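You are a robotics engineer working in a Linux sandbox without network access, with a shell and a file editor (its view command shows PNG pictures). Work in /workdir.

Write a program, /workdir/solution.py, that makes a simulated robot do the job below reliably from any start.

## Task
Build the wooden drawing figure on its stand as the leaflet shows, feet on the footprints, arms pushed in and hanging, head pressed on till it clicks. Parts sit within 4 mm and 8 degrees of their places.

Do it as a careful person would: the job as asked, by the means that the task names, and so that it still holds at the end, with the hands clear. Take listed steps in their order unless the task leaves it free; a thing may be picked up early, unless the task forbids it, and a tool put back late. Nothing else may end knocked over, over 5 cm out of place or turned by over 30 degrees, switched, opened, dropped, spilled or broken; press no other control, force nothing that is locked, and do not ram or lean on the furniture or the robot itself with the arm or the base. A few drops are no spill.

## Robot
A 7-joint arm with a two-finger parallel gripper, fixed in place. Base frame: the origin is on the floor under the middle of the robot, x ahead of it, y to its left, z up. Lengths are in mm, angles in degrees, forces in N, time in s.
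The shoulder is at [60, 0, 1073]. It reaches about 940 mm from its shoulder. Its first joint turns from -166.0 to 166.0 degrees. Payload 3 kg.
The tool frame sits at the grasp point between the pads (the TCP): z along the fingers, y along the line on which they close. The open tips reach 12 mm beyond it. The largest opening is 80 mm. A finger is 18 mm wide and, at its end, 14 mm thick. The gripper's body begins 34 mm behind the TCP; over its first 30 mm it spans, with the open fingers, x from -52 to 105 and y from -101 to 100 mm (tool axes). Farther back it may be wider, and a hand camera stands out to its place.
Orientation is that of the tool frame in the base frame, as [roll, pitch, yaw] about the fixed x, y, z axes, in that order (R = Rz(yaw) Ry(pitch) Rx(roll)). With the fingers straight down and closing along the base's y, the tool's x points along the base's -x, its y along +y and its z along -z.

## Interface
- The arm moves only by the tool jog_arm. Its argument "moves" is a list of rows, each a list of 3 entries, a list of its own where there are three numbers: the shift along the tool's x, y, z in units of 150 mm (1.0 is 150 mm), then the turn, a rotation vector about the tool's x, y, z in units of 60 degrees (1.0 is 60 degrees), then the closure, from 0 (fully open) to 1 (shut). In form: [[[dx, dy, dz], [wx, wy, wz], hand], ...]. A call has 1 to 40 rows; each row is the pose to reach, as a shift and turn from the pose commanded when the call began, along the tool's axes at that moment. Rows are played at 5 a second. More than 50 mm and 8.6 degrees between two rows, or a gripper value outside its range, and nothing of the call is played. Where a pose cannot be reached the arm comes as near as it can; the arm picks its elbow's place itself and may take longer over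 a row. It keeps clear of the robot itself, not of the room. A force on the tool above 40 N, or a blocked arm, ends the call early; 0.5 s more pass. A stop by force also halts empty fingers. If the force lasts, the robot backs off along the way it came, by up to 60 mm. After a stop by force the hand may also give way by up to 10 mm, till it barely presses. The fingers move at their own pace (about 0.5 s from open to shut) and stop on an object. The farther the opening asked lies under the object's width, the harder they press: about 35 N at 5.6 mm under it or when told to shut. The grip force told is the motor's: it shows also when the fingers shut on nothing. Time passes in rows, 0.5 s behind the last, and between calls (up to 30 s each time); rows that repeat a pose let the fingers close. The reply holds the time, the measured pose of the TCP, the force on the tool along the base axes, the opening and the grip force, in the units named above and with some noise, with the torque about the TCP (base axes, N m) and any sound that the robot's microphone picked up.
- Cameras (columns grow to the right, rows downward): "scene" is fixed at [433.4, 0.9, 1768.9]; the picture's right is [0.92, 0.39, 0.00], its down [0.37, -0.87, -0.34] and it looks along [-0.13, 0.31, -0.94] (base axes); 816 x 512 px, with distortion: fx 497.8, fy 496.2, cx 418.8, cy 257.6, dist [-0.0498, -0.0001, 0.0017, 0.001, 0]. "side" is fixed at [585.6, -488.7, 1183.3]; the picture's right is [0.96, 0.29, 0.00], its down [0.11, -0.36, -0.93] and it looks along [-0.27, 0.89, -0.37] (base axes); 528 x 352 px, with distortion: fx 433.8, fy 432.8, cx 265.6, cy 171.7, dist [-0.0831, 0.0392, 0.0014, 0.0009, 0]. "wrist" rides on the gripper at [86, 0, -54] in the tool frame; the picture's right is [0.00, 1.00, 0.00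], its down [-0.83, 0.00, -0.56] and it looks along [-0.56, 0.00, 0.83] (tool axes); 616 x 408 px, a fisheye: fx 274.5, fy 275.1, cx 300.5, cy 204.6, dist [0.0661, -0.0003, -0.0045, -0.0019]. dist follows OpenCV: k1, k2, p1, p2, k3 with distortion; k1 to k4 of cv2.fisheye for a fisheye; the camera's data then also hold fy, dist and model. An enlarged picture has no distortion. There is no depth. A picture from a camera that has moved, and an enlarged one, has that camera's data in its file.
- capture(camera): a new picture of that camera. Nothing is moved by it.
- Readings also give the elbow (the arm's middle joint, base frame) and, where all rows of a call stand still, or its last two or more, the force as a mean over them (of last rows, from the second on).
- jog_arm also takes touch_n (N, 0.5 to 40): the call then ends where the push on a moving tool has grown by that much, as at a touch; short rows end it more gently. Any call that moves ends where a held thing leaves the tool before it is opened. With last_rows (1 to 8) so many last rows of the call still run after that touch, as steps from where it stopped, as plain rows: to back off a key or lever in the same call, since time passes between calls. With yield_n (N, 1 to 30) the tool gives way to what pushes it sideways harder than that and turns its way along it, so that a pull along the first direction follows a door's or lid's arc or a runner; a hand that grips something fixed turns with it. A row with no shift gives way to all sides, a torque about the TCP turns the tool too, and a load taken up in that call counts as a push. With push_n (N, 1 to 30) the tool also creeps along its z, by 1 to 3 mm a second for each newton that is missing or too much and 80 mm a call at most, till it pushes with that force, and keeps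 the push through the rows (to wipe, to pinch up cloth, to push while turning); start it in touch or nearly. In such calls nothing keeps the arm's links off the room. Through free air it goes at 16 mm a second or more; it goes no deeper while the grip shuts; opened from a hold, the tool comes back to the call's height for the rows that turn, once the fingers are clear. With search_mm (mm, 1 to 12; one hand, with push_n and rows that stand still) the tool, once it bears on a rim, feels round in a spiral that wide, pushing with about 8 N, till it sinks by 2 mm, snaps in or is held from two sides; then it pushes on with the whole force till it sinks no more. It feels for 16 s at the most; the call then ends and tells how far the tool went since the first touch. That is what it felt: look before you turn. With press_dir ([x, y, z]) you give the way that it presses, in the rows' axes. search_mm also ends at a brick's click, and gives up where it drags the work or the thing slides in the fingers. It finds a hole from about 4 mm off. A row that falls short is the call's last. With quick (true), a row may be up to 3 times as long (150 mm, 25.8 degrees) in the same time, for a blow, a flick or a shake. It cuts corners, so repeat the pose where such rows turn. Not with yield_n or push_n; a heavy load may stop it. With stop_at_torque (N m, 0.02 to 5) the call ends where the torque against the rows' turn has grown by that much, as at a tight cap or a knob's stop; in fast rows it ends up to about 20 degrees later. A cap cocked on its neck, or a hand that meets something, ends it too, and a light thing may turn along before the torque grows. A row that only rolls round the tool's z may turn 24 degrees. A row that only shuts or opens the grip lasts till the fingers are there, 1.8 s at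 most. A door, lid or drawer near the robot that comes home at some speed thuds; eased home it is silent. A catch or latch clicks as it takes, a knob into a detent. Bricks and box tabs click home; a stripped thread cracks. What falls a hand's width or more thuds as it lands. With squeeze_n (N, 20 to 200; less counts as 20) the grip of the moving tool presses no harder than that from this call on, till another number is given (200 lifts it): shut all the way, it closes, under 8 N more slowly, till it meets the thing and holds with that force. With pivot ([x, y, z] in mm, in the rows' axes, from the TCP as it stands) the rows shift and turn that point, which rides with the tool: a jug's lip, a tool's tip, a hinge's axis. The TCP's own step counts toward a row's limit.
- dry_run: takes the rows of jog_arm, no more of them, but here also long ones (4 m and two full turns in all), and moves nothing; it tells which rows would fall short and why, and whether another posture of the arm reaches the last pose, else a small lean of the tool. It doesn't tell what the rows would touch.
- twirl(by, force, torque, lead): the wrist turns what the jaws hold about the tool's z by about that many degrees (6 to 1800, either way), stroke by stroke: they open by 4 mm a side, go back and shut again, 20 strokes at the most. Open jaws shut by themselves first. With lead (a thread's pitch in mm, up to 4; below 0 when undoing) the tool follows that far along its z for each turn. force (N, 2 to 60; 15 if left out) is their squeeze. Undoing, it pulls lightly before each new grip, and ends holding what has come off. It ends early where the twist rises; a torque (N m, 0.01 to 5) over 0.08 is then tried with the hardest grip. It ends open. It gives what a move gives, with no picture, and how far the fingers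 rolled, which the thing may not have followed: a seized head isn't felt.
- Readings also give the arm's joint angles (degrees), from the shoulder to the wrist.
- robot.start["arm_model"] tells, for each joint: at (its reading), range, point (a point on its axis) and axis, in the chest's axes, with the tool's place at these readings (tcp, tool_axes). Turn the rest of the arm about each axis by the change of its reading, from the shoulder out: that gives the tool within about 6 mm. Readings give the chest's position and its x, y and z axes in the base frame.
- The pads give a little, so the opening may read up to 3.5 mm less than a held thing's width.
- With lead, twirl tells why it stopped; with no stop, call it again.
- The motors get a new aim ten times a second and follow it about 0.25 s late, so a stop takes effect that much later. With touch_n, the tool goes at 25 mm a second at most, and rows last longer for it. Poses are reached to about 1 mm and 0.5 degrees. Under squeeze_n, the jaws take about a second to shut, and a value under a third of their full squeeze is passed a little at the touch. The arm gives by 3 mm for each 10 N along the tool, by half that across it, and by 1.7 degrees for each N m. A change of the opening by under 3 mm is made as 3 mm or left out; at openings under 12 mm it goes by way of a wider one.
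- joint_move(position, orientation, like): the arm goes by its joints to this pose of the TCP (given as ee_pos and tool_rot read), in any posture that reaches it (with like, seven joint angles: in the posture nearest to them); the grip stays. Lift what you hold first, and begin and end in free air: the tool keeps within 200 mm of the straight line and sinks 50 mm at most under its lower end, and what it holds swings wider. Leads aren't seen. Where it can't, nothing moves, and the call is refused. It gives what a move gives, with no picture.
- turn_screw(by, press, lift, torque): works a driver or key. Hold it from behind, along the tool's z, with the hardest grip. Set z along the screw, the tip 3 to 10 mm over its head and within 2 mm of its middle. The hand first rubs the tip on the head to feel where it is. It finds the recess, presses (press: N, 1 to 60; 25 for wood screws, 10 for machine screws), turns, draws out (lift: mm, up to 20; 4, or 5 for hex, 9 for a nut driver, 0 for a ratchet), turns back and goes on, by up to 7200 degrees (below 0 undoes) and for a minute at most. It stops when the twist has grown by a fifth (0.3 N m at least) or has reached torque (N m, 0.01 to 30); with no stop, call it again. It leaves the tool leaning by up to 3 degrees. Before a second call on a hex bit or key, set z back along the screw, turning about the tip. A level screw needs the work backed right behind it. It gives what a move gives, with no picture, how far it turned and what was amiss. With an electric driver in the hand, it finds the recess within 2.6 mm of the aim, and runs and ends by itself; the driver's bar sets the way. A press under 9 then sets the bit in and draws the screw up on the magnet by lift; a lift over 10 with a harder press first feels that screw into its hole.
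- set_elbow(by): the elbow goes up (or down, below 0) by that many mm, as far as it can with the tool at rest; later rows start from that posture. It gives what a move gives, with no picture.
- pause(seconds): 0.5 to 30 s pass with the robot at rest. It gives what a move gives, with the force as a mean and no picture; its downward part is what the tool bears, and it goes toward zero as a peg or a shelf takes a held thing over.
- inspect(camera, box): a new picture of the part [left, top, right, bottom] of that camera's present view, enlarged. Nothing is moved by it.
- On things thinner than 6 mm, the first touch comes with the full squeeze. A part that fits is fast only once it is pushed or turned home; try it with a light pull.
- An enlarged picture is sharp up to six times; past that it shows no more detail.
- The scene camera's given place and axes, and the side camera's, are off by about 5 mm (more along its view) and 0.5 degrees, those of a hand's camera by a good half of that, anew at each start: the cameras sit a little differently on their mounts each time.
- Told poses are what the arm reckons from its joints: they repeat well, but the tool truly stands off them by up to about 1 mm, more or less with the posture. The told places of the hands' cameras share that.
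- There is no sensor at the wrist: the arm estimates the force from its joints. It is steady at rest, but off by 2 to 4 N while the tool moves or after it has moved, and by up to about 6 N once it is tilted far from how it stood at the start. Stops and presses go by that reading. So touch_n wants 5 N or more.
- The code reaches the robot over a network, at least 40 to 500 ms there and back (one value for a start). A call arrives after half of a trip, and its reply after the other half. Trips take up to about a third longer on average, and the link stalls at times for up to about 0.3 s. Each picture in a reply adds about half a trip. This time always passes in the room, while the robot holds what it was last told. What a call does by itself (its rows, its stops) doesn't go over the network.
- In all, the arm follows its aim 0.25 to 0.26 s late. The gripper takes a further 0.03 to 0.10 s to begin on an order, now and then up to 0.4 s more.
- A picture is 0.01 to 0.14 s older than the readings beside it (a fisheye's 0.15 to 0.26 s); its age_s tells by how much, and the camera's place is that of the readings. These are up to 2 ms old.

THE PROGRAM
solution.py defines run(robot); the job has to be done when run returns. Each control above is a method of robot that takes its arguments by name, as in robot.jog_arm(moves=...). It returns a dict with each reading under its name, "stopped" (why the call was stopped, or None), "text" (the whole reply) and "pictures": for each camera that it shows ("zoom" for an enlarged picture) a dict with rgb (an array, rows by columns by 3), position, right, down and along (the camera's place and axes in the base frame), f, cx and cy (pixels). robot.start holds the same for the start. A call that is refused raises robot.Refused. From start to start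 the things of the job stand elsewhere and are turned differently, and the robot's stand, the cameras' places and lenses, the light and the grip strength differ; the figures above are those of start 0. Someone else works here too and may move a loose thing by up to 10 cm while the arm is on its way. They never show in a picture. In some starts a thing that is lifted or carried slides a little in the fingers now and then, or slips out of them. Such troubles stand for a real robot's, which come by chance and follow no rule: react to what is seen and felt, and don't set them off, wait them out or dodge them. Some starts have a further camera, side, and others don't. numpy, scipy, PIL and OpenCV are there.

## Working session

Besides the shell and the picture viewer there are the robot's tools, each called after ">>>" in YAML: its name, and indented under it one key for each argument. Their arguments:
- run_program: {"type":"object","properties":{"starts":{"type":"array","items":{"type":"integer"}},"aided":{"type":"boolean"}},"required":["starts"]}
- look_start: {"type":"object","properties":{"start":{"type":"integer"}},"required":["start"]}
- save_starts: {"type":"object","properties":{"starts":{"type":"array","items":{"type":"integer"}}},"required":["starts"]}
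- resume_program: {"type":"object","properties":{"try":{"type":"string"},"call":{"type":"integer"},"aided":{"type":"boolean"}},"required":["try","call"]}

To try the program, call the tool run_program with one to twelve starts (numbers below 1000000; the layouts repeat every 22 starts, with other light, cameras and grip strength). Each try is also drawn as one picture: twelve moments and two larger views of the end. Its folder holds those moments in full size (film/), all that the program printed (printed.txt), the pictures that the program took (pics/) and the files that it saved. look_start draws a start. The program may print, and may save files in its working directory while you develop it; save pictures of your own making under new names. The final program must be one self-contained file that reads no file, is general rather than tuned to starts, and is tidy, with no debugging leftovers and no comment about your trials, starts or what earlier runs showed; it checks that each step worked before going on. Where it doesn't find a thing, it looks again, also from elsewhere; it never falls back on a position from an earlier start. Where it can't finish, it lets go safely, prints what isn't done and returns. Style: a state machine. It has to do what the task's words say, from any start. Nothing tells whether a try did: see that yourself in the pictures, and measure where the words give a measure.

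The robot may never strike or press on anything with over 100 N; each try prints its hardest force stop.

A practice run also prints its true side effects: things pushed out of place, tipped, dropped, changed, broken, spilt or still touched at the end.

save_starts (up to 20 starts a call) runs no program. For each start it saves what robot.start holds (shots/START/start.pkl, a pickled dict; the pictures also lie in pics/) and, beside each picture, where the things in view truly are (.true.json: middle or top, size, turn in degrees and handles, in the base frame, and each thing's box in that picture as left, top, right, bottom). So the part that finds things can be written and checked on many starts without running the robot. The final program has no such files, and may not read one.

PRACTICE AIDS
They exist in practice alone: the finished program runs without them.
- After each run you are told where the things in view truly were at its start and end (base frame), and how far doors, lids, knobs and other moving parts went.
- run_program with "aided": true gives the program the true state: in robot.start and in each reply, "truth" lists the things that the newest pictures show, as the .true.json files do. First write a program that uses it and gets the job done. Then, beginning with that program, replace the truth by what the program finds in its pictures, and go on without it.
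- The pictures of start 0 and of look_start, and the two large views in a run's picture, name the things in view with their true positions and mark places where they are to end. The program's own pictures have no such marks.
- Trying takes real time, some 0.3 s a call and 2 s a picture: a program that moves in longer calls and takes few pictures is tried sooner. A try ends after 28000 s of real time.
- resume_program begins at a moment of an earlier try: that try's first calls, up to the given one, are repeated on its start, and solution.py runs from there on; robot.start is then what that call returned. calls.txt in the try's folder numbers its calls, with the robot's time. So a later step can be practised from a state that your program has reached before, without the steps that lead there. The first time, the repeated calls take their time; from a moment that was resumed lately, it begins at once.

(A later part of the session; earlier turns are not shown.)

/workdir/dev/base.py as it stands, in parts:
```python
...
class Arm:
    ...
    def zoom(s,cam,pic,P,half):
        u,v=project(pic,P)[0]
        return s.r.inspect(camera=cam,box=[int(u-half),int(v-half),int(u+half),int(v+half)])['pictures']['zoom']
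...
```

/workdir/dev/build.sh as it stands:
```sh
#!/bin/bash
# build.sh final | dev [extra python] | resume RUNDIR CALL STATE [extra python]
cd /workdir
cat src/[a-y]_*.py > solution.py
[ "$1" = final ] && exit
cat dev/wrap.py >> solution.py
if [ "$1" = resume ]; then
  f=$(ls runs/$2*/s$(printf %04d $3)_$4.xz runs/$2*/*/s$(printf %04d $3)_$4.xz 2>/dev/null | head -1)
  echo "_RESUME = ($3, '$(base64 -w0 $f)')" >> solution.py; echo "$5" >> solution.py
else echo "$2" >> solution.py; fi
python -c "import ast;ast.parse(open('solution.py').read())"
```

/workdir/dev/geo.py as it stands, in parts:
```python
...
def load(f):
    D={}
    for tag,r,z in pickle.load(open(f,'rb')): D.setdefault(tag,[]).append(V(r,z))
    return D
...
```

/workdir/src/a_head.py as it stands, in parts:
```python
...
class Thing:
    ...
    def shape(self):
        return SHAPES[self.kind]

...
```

>>> run_program:
  starts: [0]

```text
start 0: the program ran to its end; ended at 210 s after 159 calls; force stops 0; side effects: none; picture: runs/023_start0/film.png
truly, at the start (base frame, mm): figure stand middle [384.0, 360.0, 761.0], turned -32.0 degrees; wooden lower leg middle [187.0, 592.0, 799.0], turned 89.0 degrees; wooden thigh middle [117.0, 540.0, 791.0], turned -82.0 degrees; wooden arm middle [524.0, 243.0, 756.0], turned -102.0 degrees; wooden lower leg middle [174.0, 711.0, 799.0], turned -113.0 degrees; wooden thigh middle [86.0, 738.0, 791.0], turned 71.0 degrees; wooden arm middle [494.0, 141.0, 756.0], turned 138.0 degrees; wooden hip block middle [636.0, 153.0, 784.0], turned -63.0 degrees; wooden waist ball middle [133.0, 461.0, 758.0], turned -126.0 degrees; wooden chest block middle [593.0, 50.0, 786.0], turned -36.0 degrees; wooden head middle [529.0, 103.0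, 762.0], turned 14.0 degrees; leg parts board middle [140.0, 642.0, 749.0], turned -45.0 degrees
truly, at the end (base frame, mm): figure stand middle [384.0, 360.0, 761.0], turned -32.0 degrees; wooden lower leg middle [363.0, 359.0, 812.0], turned -32.0 degrees; wooden thigh middle [117.0, 540.0, 791.0], turned -82.0 degrees; wooden arm middle [524.0, 243.0, 756.0], turned -102.0 degrees; wooden lower leg middle [392.0, 342.0, 812.0], turned -33.0 degrees; wooden thigh middle [86.0, 738.0, 791.0], turned 71.0 degrees; wooden arm middle [494.0, 141.0, 756.0], turned 138.0 degrees; wooden hip block middle [636.0, 153.0, 784.0], turned -63.0 degrees; wooden waist ball middle [133.0, 461.0, 758.0], turned -126.0 degrees; wooden chest block middle [593.0, 50.0, 786.0], turned -36.0 degrees; wooden head middle [529.0, 103.0, 762.0], turned 14.0 degrees; body parts board middle [567.0, 186.0, 820.0], turned -43.0 degrees; drawing figure leaflet middle [580.0, 609.0, 873.0], turned -47.0 degrees
1, 758], 0), ('lower leg', [175, 710, 799], 0)] strays 0
[69|88s|80] choose
  PLAN right lower leg tilt 0 cost 0.00 | z 74.5 open 21/37 tw 0 | pick lean 0 | place lean 0 from 23 cam - spin 0 | exit [ 0.  0. 50.]
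[69|88s|86] approach
    loose lower leg   n1 sup 0.93/61 d [-0.5 -0.4 -0. ] [0.  0.  1.4]
    loose lower leg   n2 sup 0.90/342 d [0.7 0.1 0.3] [-0.  -0.   0.5]
[75|104s|95] take
[80|111s|100] carry
[84|117s|104] check_hold
    held  lower leg   sup 0.84/167 d [-1.9 -1.5  0. ] [-0.5 -0.5  0.4] gap 18.9
[86|118s|106] align
    sights h 55 [([27, -13, 0], 1.0)]
    prints n1 sup 0.98/380 d [ 0.2 -0.5 -0.1] [-0. -0. -0.]
    sights h 32 [([25, -38, 0], 1.0), ([45, 3, 0], 0.94)]
    held  lower leg   sup 0.89/168 d [-0.3  0.2  0.1] [0.1 0.1 0.1] gap 18.9
    prints n3 sup 0.94/1145 d [ 0.1 -0.  -0.2] [-0. -0. -0.]
[98|127s|119] set_on
    press 7 -> h 0.1 F [0.6, -0.5, 0.2] gap 18.9
[101|132s|123] release
[104|137s|126] check
    built right lower leg n2 sup 0.79/481 vs drawn [-0.6 -0.3  0.9] [-0.1  0.1 -0.8]
[113|150s|136] choose
  PLAN left lower leg tilt 0 cost 0.00 | z 74.5 open 21/37 tw 0 | pick lean 0 | place lean 0 from 82 cam - spin 0 | exit [ 0.  0. 50.]
[113|150s|137] approach
    loose lower leg   n1 sup 0.95/61 d [-1.7 -1.5 -0. ] [-0.  0.  1.]
    loose lower leg   n2 sup 0.85/352 d [1.4 1.3 1. ] [-0.  -0.1 -1.1]
[119|158s|143] take
[124|166s|148] carry
[130|177s|160] check_hold
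    held  lower leg   sup 0.89/176 d [ 0.9 -1.1  0.6] [ 1.2 -0.4  0.1] gap 18.9
[132|178s|162] align
    sights h 136 [([0, 0, 0], 1.0)]
    prints n1 sup 1.00/173 d [0.1 0.4 0. ] [-0. -0.  0.]
    sights h 32 [([30, 2, 0], 1.0), ([-20, -40, 0], 1.0)]
    held  lower leg   sup 0.89/177 d [-0.  -0.1  0. ] [-0. -0. -0.] gap 18.9
    prints n3 sup 0.95/609 d [-0.3  0.1  0.3] [-0. -0.  0.]
[144|188s|175] set_on
    press 7 -> h -0.0 F [-0.6, -0.6, 2.0] gap 18.7
[147|193s|181] release
[150|198s|183] check
    built right lower leg n2 sup 0.79/431 vs drawn [-0.3  0.  -0. ] [-0.   0.1 -1.6]
    built left lower leg  n2 sup 0.80/428 vs drawn [-0.4  0.2 -0.3] [-0.   0.1 -1.9]
[159|210s|194] choose
TROUBLES []
MISFIT {'right lower leg': [-0.0, -1.6], 'left lower leg': [-0.3, -1.9]}
Not done: the right thigh is not on the figure; the left thigh is not on the figure; the hip block is not on the figure; the waist ball is not on the figure; the chest block is not on the figure; the head is not on the figure; the right arm is not on the figure; the left arm is not on the figure.
```

```bash
cd /workdir && dev/build.sh dev && ls runs/023_start0 | head -50
```

```text
calls.txt
f0073_loose_lower_leg.jpg
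f0075_loose_lower_leg.jpg
f0085_held_lower_leg.jpg
f0090_prints.jpg
f0097_held_lower_leg.jpg
f0098_prints.jpg
f0113_built_right_lower_leg.jpg
f0117_loose_lower_leg.jpg
f0119_loose_lower_leg.jpg
f0131_held_lower_leg.jpg
f0136_prints.jpg
f0143_held_lower_leg.jpg
f0144_prints.jpg
f0159_built_left_lower_leg.jpg
film
film.png
pics
printed.txt
s0029_choose.xz
s0029_survey.xz
s0046_choose.xz
s0046_survey.xz
s0069_approach.xz
s0069_choose.xz
s0084_check_hold.xz
s0086_align.xz
s0098_set_on.xz
s0104_check.xz
s0113_approach.xz
s0113_choose.xz
s0130_check_hold.xz
s0132_align.xz
s0144_set_on.xz
s0150_check.xz
s0159_choose.xz
solution.py
```

>>> run_program:
  starts: [0,1,4]

```text
start 0: the program ran to its end; ended at 895 s after 662 calls; force stops 0; side effects: none; picture: runs/024_start0/film.png
truly, at the start (base frame, mm): figure stand middle [384.0, 360.0, 761.0], turned -32.0 degrees; wooden lower leg middle [187.0, 592.0, 799.0], turned 89.0 degrees; wooden thigh middle [117.0, 540.0, 791.0], turned -82.0 degrees; wooden arm middle [524.0, 243.0, 756.0], turned -102.0 degrees; wooden lower leg middle [174.0, 711.0, 799.0], turned -113.0 degrees; wooden thigh middle [86.0, 738.0, 791.0], turned 71.0 degrees; wooden arm middle [494.0, 141.0, 756.0], turned 138.0 degrees; wooden hip block middle [636.0, 153.0, 784.0], turned -63.0 degrees; wooden waist ball middle [133.0, 461.0, 758.0], turned -126.0 degrees; wooden chest block middle [593.0, 50.0, 786.0], turned -36.0 degrees; wooden head middle [529.0, 103.0, 762.0], turned 14.0 degrees; leg parts board middle [140.0, 642.0, 749.0], turned -45.0 degrees
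truly, at the end (base frame, mm): figure stand middle [384.0, 360.0, 761.0], turned -32.0 degrees; wooden lower leg middle [363.0, 359.0, 812.0], turned -31.0 degrees; wooden thigh middle [370.0, 369.0, 889.0], turned 7.0 degrees; wooden arm middle [524.0, 243.0, 756.0], turned -102.0 degrees; wooden lower leg middle [392.0, 341.0, 812.0], turned -32.0 degrees; wooden thigh middle [399.0, 352.0, 889.0], turned -94.0 degrees; wooden arm middle [494.0, 141.0, 756.0], turned 138.0 degrees; wooden hip block middle [384.0, 360.0, 952.0], turned -31.0 degrees; wooden waist ball middle [384.0, 360.0, 960.0], turned 4.0 degrees; wooden chest block middle [402.0, 217.0, 764.0], turned -155.0 degrees; wooden head middle [383.0, 264.0, 756.0], turned -161.0 degrees; body parts board middle [567.0, 186.0, 820.0], turned -43.0 degrees
 sights h 24 [([0, 0, 0], 1.0), ([-25, 38, 0], 1.0)]
    held  head        sup 0.99/164 d [0.  0.  0.1] [ 0.2  0.  -0.1] gap 28.2
    built chest block     n3 sup 0.55/764 vs drawn [ 0.4 -0.5 -0.6] [ 0.3  0.2 -0.5]
[525|691s|621] set_on
    press 7 -> h 5.2 F [-0.9, -0.9, 0.7] gap 28.2
      heard snap call 529
  TROUBLE set_on: the part met nothing
[529|697s|638] recover
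[532|701s|648] find_figure
  TROUBLE find_figure: the stand is not in sight
[545|720s|670] recover
[546|722s|671] find_figure
  TROUBLE find_figure: the stand is not in sight
[556|734s|687] recover
[557|736s|689] find_figure
  TROUBLE find_figure: the stand is not in sight
[568|751s|706] recover
[569|753s|708] find_figure
  TROUBLE find_figure: the stand is not in sight
[579|766s|725] recover
[580|768s|726] find_figure
  TROUBLE find_figure: the stand is not in sight
[590|781s|744] recover
[591|783s|746] find_figure
  TROUBLE find_figure: the stand is not in sight
[602|798s|767] recover
[603|800s|768] find_figure
  TROUBLE find_figure: the stand is not in sight
[613|812s|787] recover
[614|814s|789] find_figure
  TROUBLE find_figure: the stand is not in sight
[624|827s|808] recover
[625|829s|809] find_figure
  TROUBLE find_figure: the stand is not in sight
[636|844s|828] recover
[637|846s|830] find_figure
  TROUBLE find_figure: the stand is not in sight
[647|859s|848] recover
[648|861s|850] find_figure
  TROUBLE find_figure: the stand is not in sight
[658|874s|869] finish
TROUBLES ['249 approach: something has been moved', '365 approach: something has been moved', '436 approach: something has been moved', '492 set_on: the head missed its peg', '529 set_on: the part met nothing', '545 find_figure: the stand is not in sight', '556 find_figure: the stand is not in sight', '568 find_figure: the stand is not in sight', '579 find_figure: the stand is not in sight', '590 find_figure: the stand is not in sight', '602 find_figure: the stand is not in sight', '613 find_figure: the stand is not in sight', '624 find_figure: the stand is not in sight', '636 find_figure: the stand is not in sight', '647 find_figure: the stand is not in sight', '658 find_figure: the stand is not in sight']
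MISFIT {'right lower leg': [-0.2, 0.3], 'left lower leg': [-0.4, 1.3], 'right thigh': [-0.8, 0.0], 'left thigh': [-0.4, 0.0], 'hip block': [0.5, -0.3], 'waist ball': [-0.5, 0.0], 'chest block': [-0.2, -0.5]}
Not done: the head is not on the figure; the right arm is not on the figure; the left arm is not on the figure.

start 1: the program ran to its end; ended at 1004 s after 718 calls; force stops 0; side effects: mk chest on the floor; picture: runs/024_start1/film.png
truly, at the start (base frame, mm): figure stand middle [395.0, 489.0, 761.0], turned -28.0 degrees; wooden lower leg middle [163.0, 815.0, 799.0], turned 68.0 degrees; wooden thigh middle [127.0, 629.0, 791.0], turned 129.0 degrees; wooden arm middle [711.0, 408.0, 756.0], turned 33.0 degrees; wooden lower leg middle [275.0, 776.0, 799.0], turned 6.0 degrees; wooden thigh middle [148.0, 740.0, 791.0], turned -123.0 degrees; wooden arm middle [687.0, 290.0, 756.0], turned -77.0 degrees; wooden hip block middle [547.0, 320.0, 784.0], turned 23.0 degrees; wooden waist ball middle [35.0, 779.0, 758.0], turned 157.0 degrees; wooden chest block middle [626.0, 138.0, 786.0], turned -71.0 degrees; wooden head middle [784.0, 294.0, 762.0], turned -95.0 degrees; leg parts board middle [175.0, 748.0, 749.0], turned -45.0 degrees
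truly, at the end (base frame, mm): figure stand middle [395.0, 489.0, 761.0], turned -28.0 degrees; wooden lower leg middle [375.0, 486.0, 812.0], turned -25.0 degrees; wooden thigh middle [410.0, 481.0, 889.0], turned -131.0 degrees; wooden arm middle [711.0, 408.0, 756.0], turned 33.0 degrees; wooden lower leg middle [404.0, 470.0, 812.0], turned -28.0 degrees; wooden thigh middle [380.0, 497.0, 889.0], turned 87.0 degrees; wooden arm middle [687.0, 290.0, 756.0], turned -77.0 degrees; wooden hip block middle [395.0, 489.0, 952.0], turned 152.0 degrees; wooden waist ball middle [395.0, 489.0, 960.0], turned -5.0 degrees; wooden chest block middle [-439.0, -911.0, 18.0], turned 172.0 degrees; wooden head middle [668.0, 143.0, 762.0], turned -59.0 degrees; body parts board middle [637.0, 287.0, 820.0], turned -45.0 degrees
47 [([3, -45, 0], 0.45)]
    built chest block     n1 sup 0.44/262 vs drawn [ 4.7 -1.9 -1.8] [ 0.   0.  -0.3]
    sights h 24 [([3, -45, 0], 0.8), ([40, -20, 0], 0.74)]
    held  head        sup 0.78/205 d [-0.1 -0.1  0.3] [-0.   0.7 -0. ] gap 27.6
    built chest block     n3 sup 0.25/802 vs drawn [ 5.1 -1.9 -1.8] [ 0.   0.  -0.3]
  TROUBLE align: the chest block is not where it was
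[660|925s|840] recover
[663|929s|844] find_figure
[675|946s|863] replan
  PLAN head tilt 77 cost 1.52 | z 39.0 open 31/47 tw 0 | pick lean 6 | place lean 83 from 13 cam down spin 15 | exit 
[675|946s|863] carry
[677|950s|867] check_hold
    held  head        sup 0.77/205 d [ 0.3 -0.1  0.3] [ 0.   4.9 -0.3] gap 27.6
[679|952s|869] align
    sights h 47 [([3, -45, 0], 0.39)]
    built chest block     n1 sup 0.50/241 vs drawn [ 4.9 -1.8 -3. ] [ 0.   0.  -0.3]
    sights h 24 [([3, -45, 0], 0.77), ([20, 40, 0], 0.69)]
    held  head        sup 0.83/212 d [ 0.9 -0.6 -1.3] [-0.1 -1.8  0.4] gap 27.6
    built chest block     n3 sup 0.28/753 vs drawn [ 4.6 -1.7 -3. ] [-0.   0.  -0.3]
  TROUBLE align: the chest block is not where it was
[691|962s|882] recover
[694|966s|885] find_figure
[707|985s|901] replan
  PLAN REST head tilt 77 cost 2.21 | z 40.1 open 31/47 tw 0 | pick lean 10 | place lean 10 from 33 cam down spin 0 | exit 
[707|985s|901] carry
[710|991s|906] check_hold
    held  head        sup 0.91/215 d [ 3.1  0.4 -3.1] [-0.  -5.  -0.5] gap 27.6
[712|993s|908] set_down
[714|998s|911] release
[717|1003s|914] finish
TROUBLES ['101 set_on: the left lower leg missed its peg', '385 approach: something has been moved', '411 approach: the chest block is not where it was', '478 approach: something has been moved', '528 set_on: the head does not go home', '544 find_figure: the stand is not in sight', '555 find_figure: the stand is not in sight', '566 find_figure: the stand is not in sight', '578 find_figure: the stand is not in sight', '589 find_figure: the stand is not in sight', '600 find_figure: the stand is not in sight', '628 align: the chest block is not where it was', '660 align: the chest block is not where it was', '691 align: the chest block is not where it was']
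MISFIT {'left lower leg': [-0.6, -1.3], 'right lower leg': [-0.7, 1.2], 'right thigh': [0.1, 0.0], 'left thigh': [0.5, 0.0], 'hip block': [-0.4, -0.9], 'waist ball': [-0.0, 0.0], 'chest block': [-2.3, -0.3]}
Not done: the head is not on the figure; the right arm is not on the figure; the left arm is not on the figure.

start 4: the program ran to its end; ended at 1093 s after 811 calls; force stops 0; side effects: none; picture: runs/024_start4/film.png
truly, at the start (base frame, mm): figure stand middle [646.0, -39.0, 761.0], turned -87.0 degrees; wooden lower leg middle [570.0, 301.0, 799.0], turned -76.0 degrees; wooden thigh middle [680.0, 304.0, 791.0], turned -121.0 degrees; wooden arm middle [636.0, -389.0, 756.0], turned 36.0 degrees; wooden lower leg middle [531.0, 494.0, 750.0], turned 134.0 degrees; wooden thigh middle [640.0, 250.0, 791.0], turned -18.0 degrees; wooden arm middle [544.0, -292.0, 756.0], turned -49.0 degrees; wooden hip block middle [550.0, -366.0, 784.0], turned -159.0 degrees; wooden waist ball middle [728.0, 387.0, 758.0], turned 60.0 degrees; wooden chest block middle [757.0, -382.0, 786.0], turned 67.0 degrees; wooden head middle [725.0, -234.0, 762.0], turned 89.0 degrees; leg parts board middle [653.0, 305.0, 749.0], turned -90.0 degrees
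truly, at the end (base frame, mm): figure stand middle [646.0, -39.0, 761.0], turned -87.0 degrees; wooden lower leg middle [633.0, -22.0, 812.0], turned -89.0 degrees; wooden thigh middle [647.0, -56.0, 888.0], turned -176.0 degrees; wooden arm middle [644.0, -4.0, 954.0], turned -86.0 degrees; wooden lower leg middle [635.0, -56.0, 812.0], turned -87.0 degrees; wooden thigh middle [645.0, -21.0, 888.0], turned 76.0 degrees; wooden arm middle [645.0, -74.0, 954.0], turned 93.0 degrees; wooden hip block middle [646.0, -39.0, 952.0], turned 93.0 degrees; wooden waist ball middle [646.0, -39.0, 960.0], turned -130.0 degrees; wooden chest block middle [646.0, -39.0, 1006.0], turned -86.0 degrees; wooden head middle [645.0, -39.0, 1057.0], turned -85.0 degrees
0 vs drawn [-1.7 -0.2 -0.5] [-0.   0.1 -0. ]
    built left thigh      n2 sup 0.95/19 vs drawn [-1.6 -0.1  0.7] [-0.  0.  0.]
    built hip block       n2 sup 1.00/13 vs drawn [-1.8 -0.  -0.1] [-0.1  0.   0. ]
    built waist ball      n2 sup 1.00/7 vs drawn [-2.1  0.4  0. ] [ 0. -0.  0.]
    built chest block     n2 sup 0.72/39 vs drawn [-2.   0.2 -1.5] [-0.2 -0.1  0.5]
    built head            n2 sup 0.92/95 vs drawn [-1.5 -0.6  0.7] [ 0.  0. -0.]
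    built right arm       n2 sup 0.55/146 vs drawn [-4.6 -1.7 -0.7] [ 0.4 -0.1 -0.7]
    built left arm        n2 sup 0.59/133 vs drawn [ 0.2 -1.1 -1.2] [-1.2 -0.1  0.2]
[783|1048s|980] choose
  PLAN right arm tilt 0 cost 2.49 | z -52.2 open 14/30 tw 0 | pick lean 60 | place lean 60 from 179 cam up spin 0 | exit 
[783|1048s|985] approach
    built right arm       n2 sup 0.84/63 vs drawn [-5.7 -1.1 -1.1] [ 0.4 -0.1 -0.7]
[791|1063s|995] take
[795|1069s|999] set_right
[798|1072s|1007] release
[801|1077s|1012] check
    built left lower leg  n2 sup 0.86/105 vs drawn [-0.9 -0.8  0. ] [-0.3 -0.2 -0.6]
    built right lower leg n2 sup 0.93/99 vs drawn [-1.  -0.7  0.1] [-0.3 -0.1 -1.1]
    built right thigh     n2 sup 1.00/26 vs drawn [-1.3  0.  -0.8] [-0.   0.1 -0. ]
    built left thigh      n2 sup 1.00/17 vs drawn [-0.9 -0.1  1.1] [-0.  0.  0.]
    built hip block       n2 sup 1.00/12 vs drawn [-1.6 -0.1 -0.1] [-0.1  0.   1. ]
    built waist ball      n2 sup 1.00/6 vs drawn [-1.2  0.6  0. ] [ 0. -0.  0.]
    built chest block     n2 sup 0.71/41 vs drawn [-0.6  0.7 -1.8] [-0.2 -0.1  2.8]
    built head            n2 sup 0.98/90 vs drawn [-0.6 -0.5  0.2] [0. 0. 0.]
    built right arm       n2 sup 0.54/127 vs drawn [-2.3  2.8 -3.3] [-3.5 -0.1  0.5]
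    built left arm        n2 sup 0.53/144 vs drawn [ 1.  -1.3 -0.9] [-0.3 -0.   0.2]
[810|1090s|1022] choose
[810|1090s|1022] finish
TROUBLES ['290 set_on: the hip block missed its peg', '390 approach: something has been moved', '419 take: the part slipped out of the fingers', '511 set_on: the head missed its peg', '576 set_right: the part met nothing', '597 approach: something has been moved', '655 push_in: the right arm missed its peg', '714 approach: something has been moved']
MISFIT {'left lower leg': [0.0, -0.6], 'right lower leg': [0.1, -1.1], 'right thigh': [-0.9, 0.0], 'left thigh': [1.1, 0.0], 'hip block': [-0.3, 1.2], 'waist ball': [0.2, 0.0], 'chest block': [-1.7, 2.8], 'head': [2.0, 0.0], 'right arm': [1.5, 3.3], 'left arm': [1.5, -0.1]}
The figure is built.
```

```bash
cd /workdir && grep -v "built .* n2 sup\|sights\|^\[.*\] \(take\|carry\|check_hold\|release\|choose\)" runs/024_start0/printed.txt | sed -n '1,175p' | cut -c1-190 | sed -n '28,175p'
```

```text
    prints n3 sup 0.91/633 d [-0.3 -0.2  0.2] [ 0. -0. -0.]
[145|193s|165] set_on
    press 7 -> h -0.0 F [0.1, -1.4, 0.8] gap 18.7
[151|203s|173] check
  PLAN right thigh tilt 0 cost 0.00 | z 57.5 open 25/41 tw 0 | pick lean 0 | place lean 0 from -154 cam - spin 120 | exit [ 0.  0. 50.]
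[160|216s|189] approach
    loose thigh       n1 sup 0.98/41 d [-0.5 -0.3 -0. ] [-0.  -0.  -0.1]
    loose thigh       n2 sup 0.87/274 d [ 0.8 -0.5  0.6] [ 0.  -0.1 -1. ]
    held  thigh       sup 0.92/121 d [ 1.3 -0.9  0.1] [ 1.6 -1.6  0. ] gap 23.1
[180|249s|210] align
    built right lower leg n1 sup 0.63/208 vs drawn [-0.6 -0.4  1.2] [-0.   0.   0.1]
    held  thigh       sup 0.99/125 d [-0.3  0.1  0.1] [0.  0.5 0. ] gap 23.1
    built right lower leg n3 sup 0.61/609 vs drawn [-0.3  0.1  0.5] [ 0.1 -0.1  0.1]
[192|258s|220] set_on
    press 7 -> h -0.6 F [-0.3, -0.5, 1.1] gap 23.1
[198|268s|227] check
  PLAN left thigh tilt 0 cost 0.00 | z 57.5 open 25/41 tw 0 | pick lean 0 | place lean 0 from -154 cam - spin 225 | exit [ 0.  0. 50.]
[207|280s|236] approach
    loose thigh       n1 sup 1.00/41 d [-0.9 -0.  -0. ] [0.  0.  0.2]
    loose thigh       n2 sup 0.91/276 d [-0.1 -0.2  0.1] [ 0.   0.  -1.4]
    held  thigh       sup 0.93/121 d [ 0.2 -1.1 -1. ] [ 0.8 -2.   0. ] gap 22.9
[223|303s|250] align
    built left lower leg  n1 sup 0.74/82 vs drawn [-0.4  0.1  0.7] [-0.1  0.1 -0.2]
    held  thigh       sup 0.82/122 d [-1.2  0.2  0.5] [-0.   1.9 -0. ] gap 22.9
[232|310s|258] set_on
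    press 7 -> h -0.6 F [-0.2, -1.1, 0.7] gap 22.9
[238|320s|264] check
  PLAN hip block tilt 0 cost 0.02 | z 52.5 open 7/23 tw 0 | pick lean 0 | place lean 0 from -154 cam - spin 180 | exit [ 0.  0. 90.]
[246|331s|272] approach
    loose hip block   n1 sup 1.00/52 d [ 0.4 -0.5 -0. ] [ 0.  -0.   0.6]
    strays seen
  TROUBLE approach: something has been moved
[249|336s|275] recover
[250|337s|275] survey
    parts [('hip block', [638, 152, 785], 0), ('chest block', [594, 49, 787], 0), ('head', [530, 102, 764], 76), ('arm', [525, 244, 757], 91), ('arm', [495, 140, 757], 89)] strays 0
  PLAN hip block tilt 0 cost 0.04 | z 52.5 open 7/23 tw 0 | pick lean 0 | place lean 0 from -154 cam - spin 180 | exit [ 0.  0. 90.]
[269|361s|295] approach
    loose hip block   n1 sup 1.00/52 d [-1.1 -0.1 -0. ] [ 0.  -0.  -0.1]
    strays seen
    loose hip block   n2 sup 0.94/307 d [-0.  -0.3  0.5] [-0.   0.  -0.3]
    held  hip block   sup 0.95/121 d [-1.9 -1.3  0.1] [ 0.1  0.3 -0.1] gap 6.4
[283|382s|312] align
    built right thigh     n1 sup 0.91/115 vs drawn [-0.2 -0.3 -0.8] [ 0.   0.1 -0. ]
    built left thigh      n1 sup 0.92/52 vs drawn [ 0.1  0.1 -0.5] [-0. -0. -0.]
    held  hip block   sup 0.98/122 d [-0.3  0.1 -0. ] [ 0.1  0.2 -0.3] gap 6.4
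    built right thigh     n3 sup 0.52/345 vs drawn [-0.7  0.  -0.8] [-0.   0.1 -0. ]
    built left thigh      n3 sup 0.64/223 vs drawn [-0.5  0.1  0.2] [-0.  0. -0.]
[295|391s|323] set_on
    press 7 -> h 0.2 F [0.6, -1.4, 1.1] gap 6.4
[301|400s|331] check
  PLAN waist ball tilt 0 cost 0.00 | z 14.5 open 34/50 tw 0 | pick lean 0 | place lean 0 from -154 cam - spin 165 | exit [ 0.  0. 50.]
[312|416s|344] approach
    loose waist ball  n1 sup 1.00/37 d [-0.1 -1.1 -0. ] [ 0.  -0.   1.3]
    loose waist ball  n2 sup 0.96/294 d [0.7 0.3 0.8] [-0.   0.   0.3]
    held  waist ball  sup 1.00/172 d [-0.5 -0.6  0.6] [-0.  -0.5 -0.1] gap 31.9
[333|448s|368] align
    built hip block       n1 sup 0.94/200 vs drawn [0.5 0.1 0. ] [ 0.  -0.   0.2]
    held  waist ball  sup 1.00/177 d [-0.  -0.8 -0.1] [-0.  -0.1 -0. ] gap 31.9
    built hip block       n3 sup 0.84/574 vs drawn [ 0.4 -0.  -0.2] [-0.1 -0.1  0.3]
[345|456s|382] set_on
    press 7 -> h -0.0 F [-0.7, -1.8, -0.5] gap 31.9
[351|468s|394] check
  PLAN chest block tilt 0 cost 0.00 | z 49.5 open 37/53 tw 0 | pick lean 0 | place lean 0 from -154 cam - spin 0 | exit [ 0.  0. 50.]
[362|485s|407] approach
    loose chest block n1 sup 1.00/59 d [-0.9 -0.2 -0. ] [ 0.  -0.  -1.1]
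    strays seen
  TROUBLE approach: something has been moved
[365|489s|410] recover
[366|491s|411] survey
    parts [('head', [530, 102, 764], 76), ('chest block', [594, 49, 787], 0), ('arm', [526, 242, 758], 90), ('arm', [495, 140, 758], 88)] strays 0
  PLAN chest block tilt 0 cost 0.00 | z 49.5 open 37/53 tw 0 | pick lean 0 | place lean 0 from -154 cam - spin 0 | exit [ 0.  0. 50.]
[386|516s|434] approach
    loose chest block n1 sup 1.00/59 d [-1.1 -0.2 -0. ] [ 0.  -0.  -0.5]
    strays seen
    loose chest block n2 sup 0.85/311 d [0.  0.4 0.5] [-0.   0.  -0.4]
    held  chest block sup 0.74/144 d [-2.3 -0.6  0.3] [ 0.1  1.8 -0.2] gap 36.3
[400|537s|452] align
    built hip block       n1 sup 1.00/92 vs drawn [ 0.4 -0.3 -0.1] [-0.1 -0.1  0.4]
    held  chest block sup 0.81/143 d [-0.2 -0.2 -0.8] [-0.1  1.1 -0.1] gap 36.3
    built hip block       n3 sup 0.96/282 vs drawn [ 0.1 -0.4 -0.8] [-0.  -0.1  0.4]
[412|546s|463] set_on
    press 7 -> h 1.4 F [-0.3, -0.2, 0.9] gap 36.3
[418|556s|473] check
  PLAN head tilt 76 cost 1.36 | z 37.2 open 31/47 tw 0 | pick lean 36 | place lean 40 from 78 cam down spin 75 | exit [ 0.  0. 50.]
[430|574s|485] approach
    loose head        n1 sup 1.00/50 d [-0.7 -0.8 -0. ] [ 0.   0.  -0.1]
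    strays seen
  TROUBLE approach: something has been moved
[436|583s|490] recover
[437|584s|490] survey
    parts [('head', [530, 102, 764], 76), ('arm', [526, 242, 759], 90), ('arm', [496, 140, 758], 89)] strays 0
  PLAN head tilt 76 cost 1.37 | z 37.8 open 31/47 tw 0 | pick lean 46 | place lean 30 from 75 cam down spin 75 | exit [ 0.  0. 50.]
[454|604s|508] approach
    loose head        n1 sup 1.00/48 d [-0.9 -0.4 -0. ] [-0.1  0.   0.6]
    strays seen
    loose head        n2 sup 0.99/301 d [-0.5  0.5 -0.9] [ 0.9 -0.1  0.3]
    held  head        sup 1.00/162 d [-0.9 -1.9  0.7] [ 0.1  0.4 -0. ] gap 28.2
[476|639s|538] align
    built chest block     n1 sup 0.51/241 vs drawn [ 0.3 -0.4 -0.8] [ 0.1  0.  -0.5]
    held  head        sup 0.98/164 d [ 0.  -0.2  0.1] [ 0.1  0.  -0.1] gap 28.2
    built chest block     n3 sup 0.43/747 vs drawn [-0.1 -1.1 -1.6] [ 0.1  0.1 -0.5]
[488|648s|555] set_on
    press 7 -> h 12.6 F [-0.2, -1.5, 1.3] gap 28.2
  TROUBLE set_on: the head missed its peg
[492|652s|564] recover
[495|656s|572] find_figure
[508|674s|594] replan
  PLAN head tilt 77 cost 1.37 | z 37.8 open 31/47 tw 0 | pick lean 46 | place lean 30 from 75 cam down spin 75 | exit 
    held  head        sup 1.00/164 d [-0.1 -0.1 -0.2] [0. 0. 0.] gap 28.2
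[513|682s|603] align
    built chest block     n1 sup 0.54/244 vs drawn [ 0.6 -0.3 -0.5] [ 0.2  0.1 -0.5]
    held  head        sup 0.99/164 d [0.  0.  0.1] [ 0.2  0.  -0.1] gap 28.2
    built chest block     n3 sup 0.55/764 vs drawn [ 0.4 -0.5 -0.6] [ 0.3  0.2 -0.5]
[525|691s|621] set_on
    press 7 -> h 5.2 F [-0.9, -0.9, 0.7] gap 28.2
      heard snap call 529
  TROUBLE set_on: the part met nothing
[529|697s|638] recover
[532|701s|648] find_figure
  TROUBLE find_figure: the stand is not in sight
[545|720s|670] recover
[546|722s|671] find_figure
  TROUBLE find_figure: the stand is not in sight
[556|734s|687] recover
[557|736s|689] find_figure
  TROUBLE find_figure: the stand is not in sight
[568|751s|706] recover
[569|753s|708] find_figure
  TROUBLE find_figure: the stand is not in sight
[579|766s|725] recover
[580|768s|726] find_figure
  TROUBLE find_figure: the stand is not in sight
[590|781s|744] recover
[591|783s|746] find_figure
  TROUBLE find_figure: the stand is not in sight
[602|798s|767] recover
[603|800s|768] find_figure
  TROUBLE find_figure: the stand is not in sight
[613|812s|787] recover
[614|814s|789] find_figure
  TROUBLE find_figure: the stand is not in sight
[624|827s|808] recover
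[625|829s|809] find_figure
  TROUBLE find_figure: the stand is not in sight
[636|844s|828] recover
[637|846s|830] find_figure
  TROUBLE find_figure: the stand is not in sight
[647|859s|848] recover
```

View /workdir/runs/024_start4/film.png

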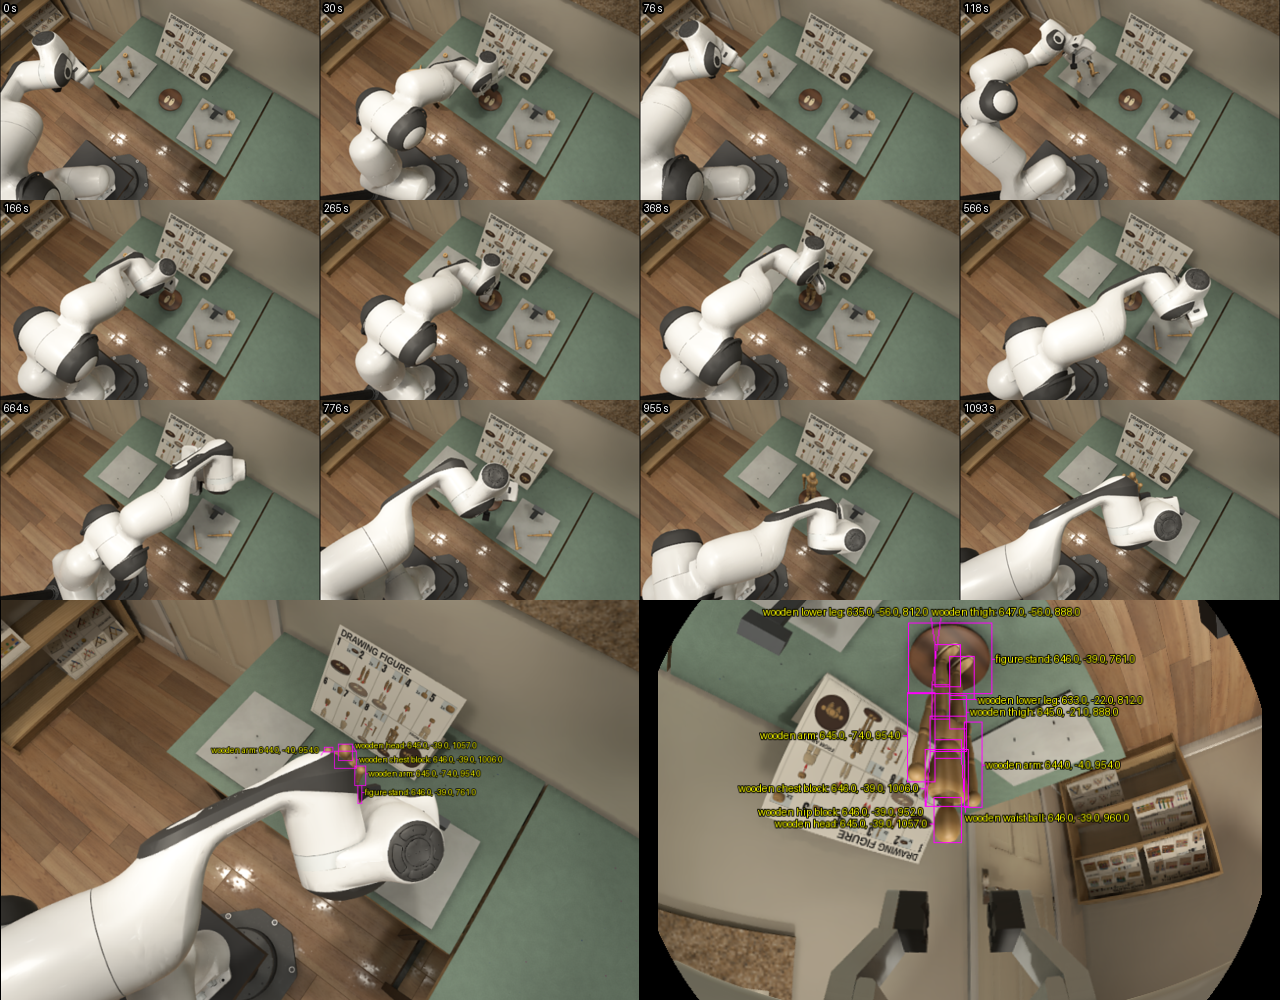

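```bash
cd /workdir && python - <<'EOF'
import cv2,glob,json
F=sorted(glob.glob('runs/024_start0/pics/*zoom.png'))
print([(cv2.imread(f).shape[:2],round(json.load(open(f[:-3]+'json'))['f'])) for f in F[17:32]])
EOF
sed -n '526,531p' runs/024_start0/calls.txt | cut -c1-260; ls runs/024_start0/*.jpg | sed 's/.*\///' | tr '\n' ' ' | cut -c1-1500
grep -n "head" runs/024_start1/printed.txt | head -12 | cut -c1-170; grep -A6 "set_on" runs/024_start1/printed.txt | grep -B1 -A3 "press 28" | cut -c1-150;  grep -A5 "set_on\|set_right" runs/024_start4/printed.txt | grep -B2 -A2 "press 28\|snap\|met nothing" | cut -c1-150
python - <<'EOF'
import cv2,numpy as np
a=cv2.imread('/workdir/runs/024_start0/f0488_built_chest_block.jpg'); b=cv2.imread('/workdir/runs/024_start0/f0295_built_right_thigh.jpg')
cv2.imwrite('/tmp/m.png',np.vstack([a,b]))
EOF
```

```text
[((616, 616), 437), ((616, 616), 440), ((616, 616), 412), ((616, 616), 1046), ((616, 616), 591), ((616, 616), 1478), ((616, 616), 1326), ((616, 616), 1318), ((616, 616), 595), ((616, 616), 1173), ((616, 616), 1171), ((616, 616), 412), ((616, 616), 1072), ((616, 616), 609), ((616, 616), 1478)]
526 691.7 s jog_arm
527 692.6 s jog_arm
528 694.8 s jog_arm
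529 697.2 s jog_arm
530 698.9 s pause
531 700.0 s jog_arm
f0074_loose_lower_leg.jpg f0076_loose_lower_leg.jpg f0086_held_lower_leg.jpg f0091_prints.jpg f0098_held_lower_leg.jpg f0099_prints.jpg f0114_built_right_lower_leg.jpg f0118_loose_lower_leg.jpg f0120_loose_lower_leg.jpg f0132_held_lower_leg.jpg f0137_prints.jpg f0144_held_lower_leg.jpg f0145_prints.jpg f0160_built_left_lower_leg.jpg f0165_loose_thigh.jpg f0167_loose_thigh.jpg f0179_held_thigh.jpg f0184_built_right_lower_leg.jpg f0191_held_thigh.jpg f0192_built_right_lower_leg.jpg f0207_built_right_thigh.jpg f0211_loose_thigh.jpg f0213_loose_thigh.jpg f0222_held_thigh.jpg f0227_built_left_lower_leg.jpg f0231_held_thigh.jpg f0232_built_left_lower_leg.jpg f0246_built_left_thigh.jpg f0249_loose_hip_block.jpg f0272_loose_hip_block.jpg f0274_loose_hip_block.jpg f0282_held_hip_block.jpg f0287_built_left_thigh.jpg f0287_built_right_thigh.jpg f0294_held_hip_block.jpg f0295_built_left_thigh.jpg f0295_built_right_thigh.jpg f0312_built_hip_block.jpg f0319_loose_waist_ball.jpg f0321_loose_waist_ball.jpg f0332_held_waist_ball.jpg f0337_built_hip_block.jpg f0344_held_waist_ball.jpg f0345_built_hip_block.jpg f0362_built_waist_ball.jpg f0365_loose_chest_block.jpg f0389_loose_chest_block.jpg f0391_loose_chest_block.jpg f0399_held_chest_block.jpg f0404_built_hip_block.jpg f0411_held_chest_block.jpg f0412_built_hip_block.jpg f0430_built_chest_block.jpg f0436_loose_head.jpg f0460_loose_head.jpg f0462_loose_head.jpg f0475_held_head.jpg f0480_built_chest_block.jpg f0487_held_head.jpg f0488_built_ch
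6:    parts [('chest block', [625, 140, 786], 0), ('head', [785, 295, 764], 74), ('hip block', [547, 322, 784], 0), ('arm', [686, 292, 758], 89), ('arm', [710, 410, 757],
172:    parts [('chest block', [625, 140, 786], 0), ('head', [784, 296, 764], 74), ('arm', [686, 292, 757], 88), ('arm', [711, 409, 759], 90)] strays 37
183:    parts [('chest block', [646, 211, 787], 0), ('head', [785, 296, 763], 75), ('arm', [686, 292, 758], 88), ('arm', [711, 410, 756], 88)] strays 0
212:  PLAN head tilt 75 cost 1.38 | z 34.0 open 31/47 tw 0 | pick lean 5 | place lean 80 from 10 cam down spin 15 | exit [ 0.  0. 50.]
214:    loose head        n1 sup 0.90/51 d [-1.7  1.1 -0. ] [-0. -0. -1.]
220:    parts [('head', [784, 296, 764], 76), ('arm', [685, 292, 758], 89), ('arm', [710, 410, 760], 92)] strays 2
222:  PLAN head tilt 76 cost 1.42 | z 34.0 open 31/47 tw 0 | pick lean 4 | place lean 80 from 13 cam down spin 15 | exit [ 0.  0. 50.]
224:    loose head        n1 sup 0.85/52 d [-1.5 -0.3 -0. ] [-0.   0.  -0.3]
226:    loose head        n2 sup 0.97/319 d [ 0.2 -0.3 -1.9] [-0.2 -1.  -0.1]
230:    held  head        sup 0.73/177 d [ 2.1  1.1 -0.5] [ 0.1  0.7 -0.7] gap 28.0
235:    held  head        sup 0.71/171 d [-1.3 -0.3  2.9] [0.  5.6 0.3] gap 28.0
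240:  TROUBLE set_on: the head does not go home
    press 7 -> h 6.0 F [1.6, -0.5, 2.4] gap 28.0
    press 28 -> h 4.3 F [1.8, 1.4, 3.8] gap 28.0
  TROUBLE set_on: the head does not go home
[528|750s|648] recover
[531|754s|654] find_figure
[542|708s|645] set_on
    press 7 -> h 5.8 F [2.1, -1.2, -2.0] gap 31.8
    press 28 -> h 1.3 F [0.3, 0.3, 1.9] gap 30.5
[546|715s|659] release
[549|719s|662] check
--
--
[574|756s|687] set_right
      heard snap call 576
  TROUBLE set_right: the part met nothing
[576|760s|694] recover
[577|761s|697] release
--
    built right thigh     n2 sup 1.00/26 vs drawn [-1.3  0.  -0.8] [-0.   0.1 -0. ]
--
TROUBLES ['290 set_on: the hip block missed its peg', '390 approach: something has been moved', '419 take: the part slipped out of the fingers', '511 
MISFIT {'left lower leg': [0.0, -0.6], 'right lower leg': [0.1, -1.1], 'right thigh': [-0.9, 0.0], 'left thigh': [1.1, 0.0], 'hip block': [-0.3, 1.2],
The figure is built.
```

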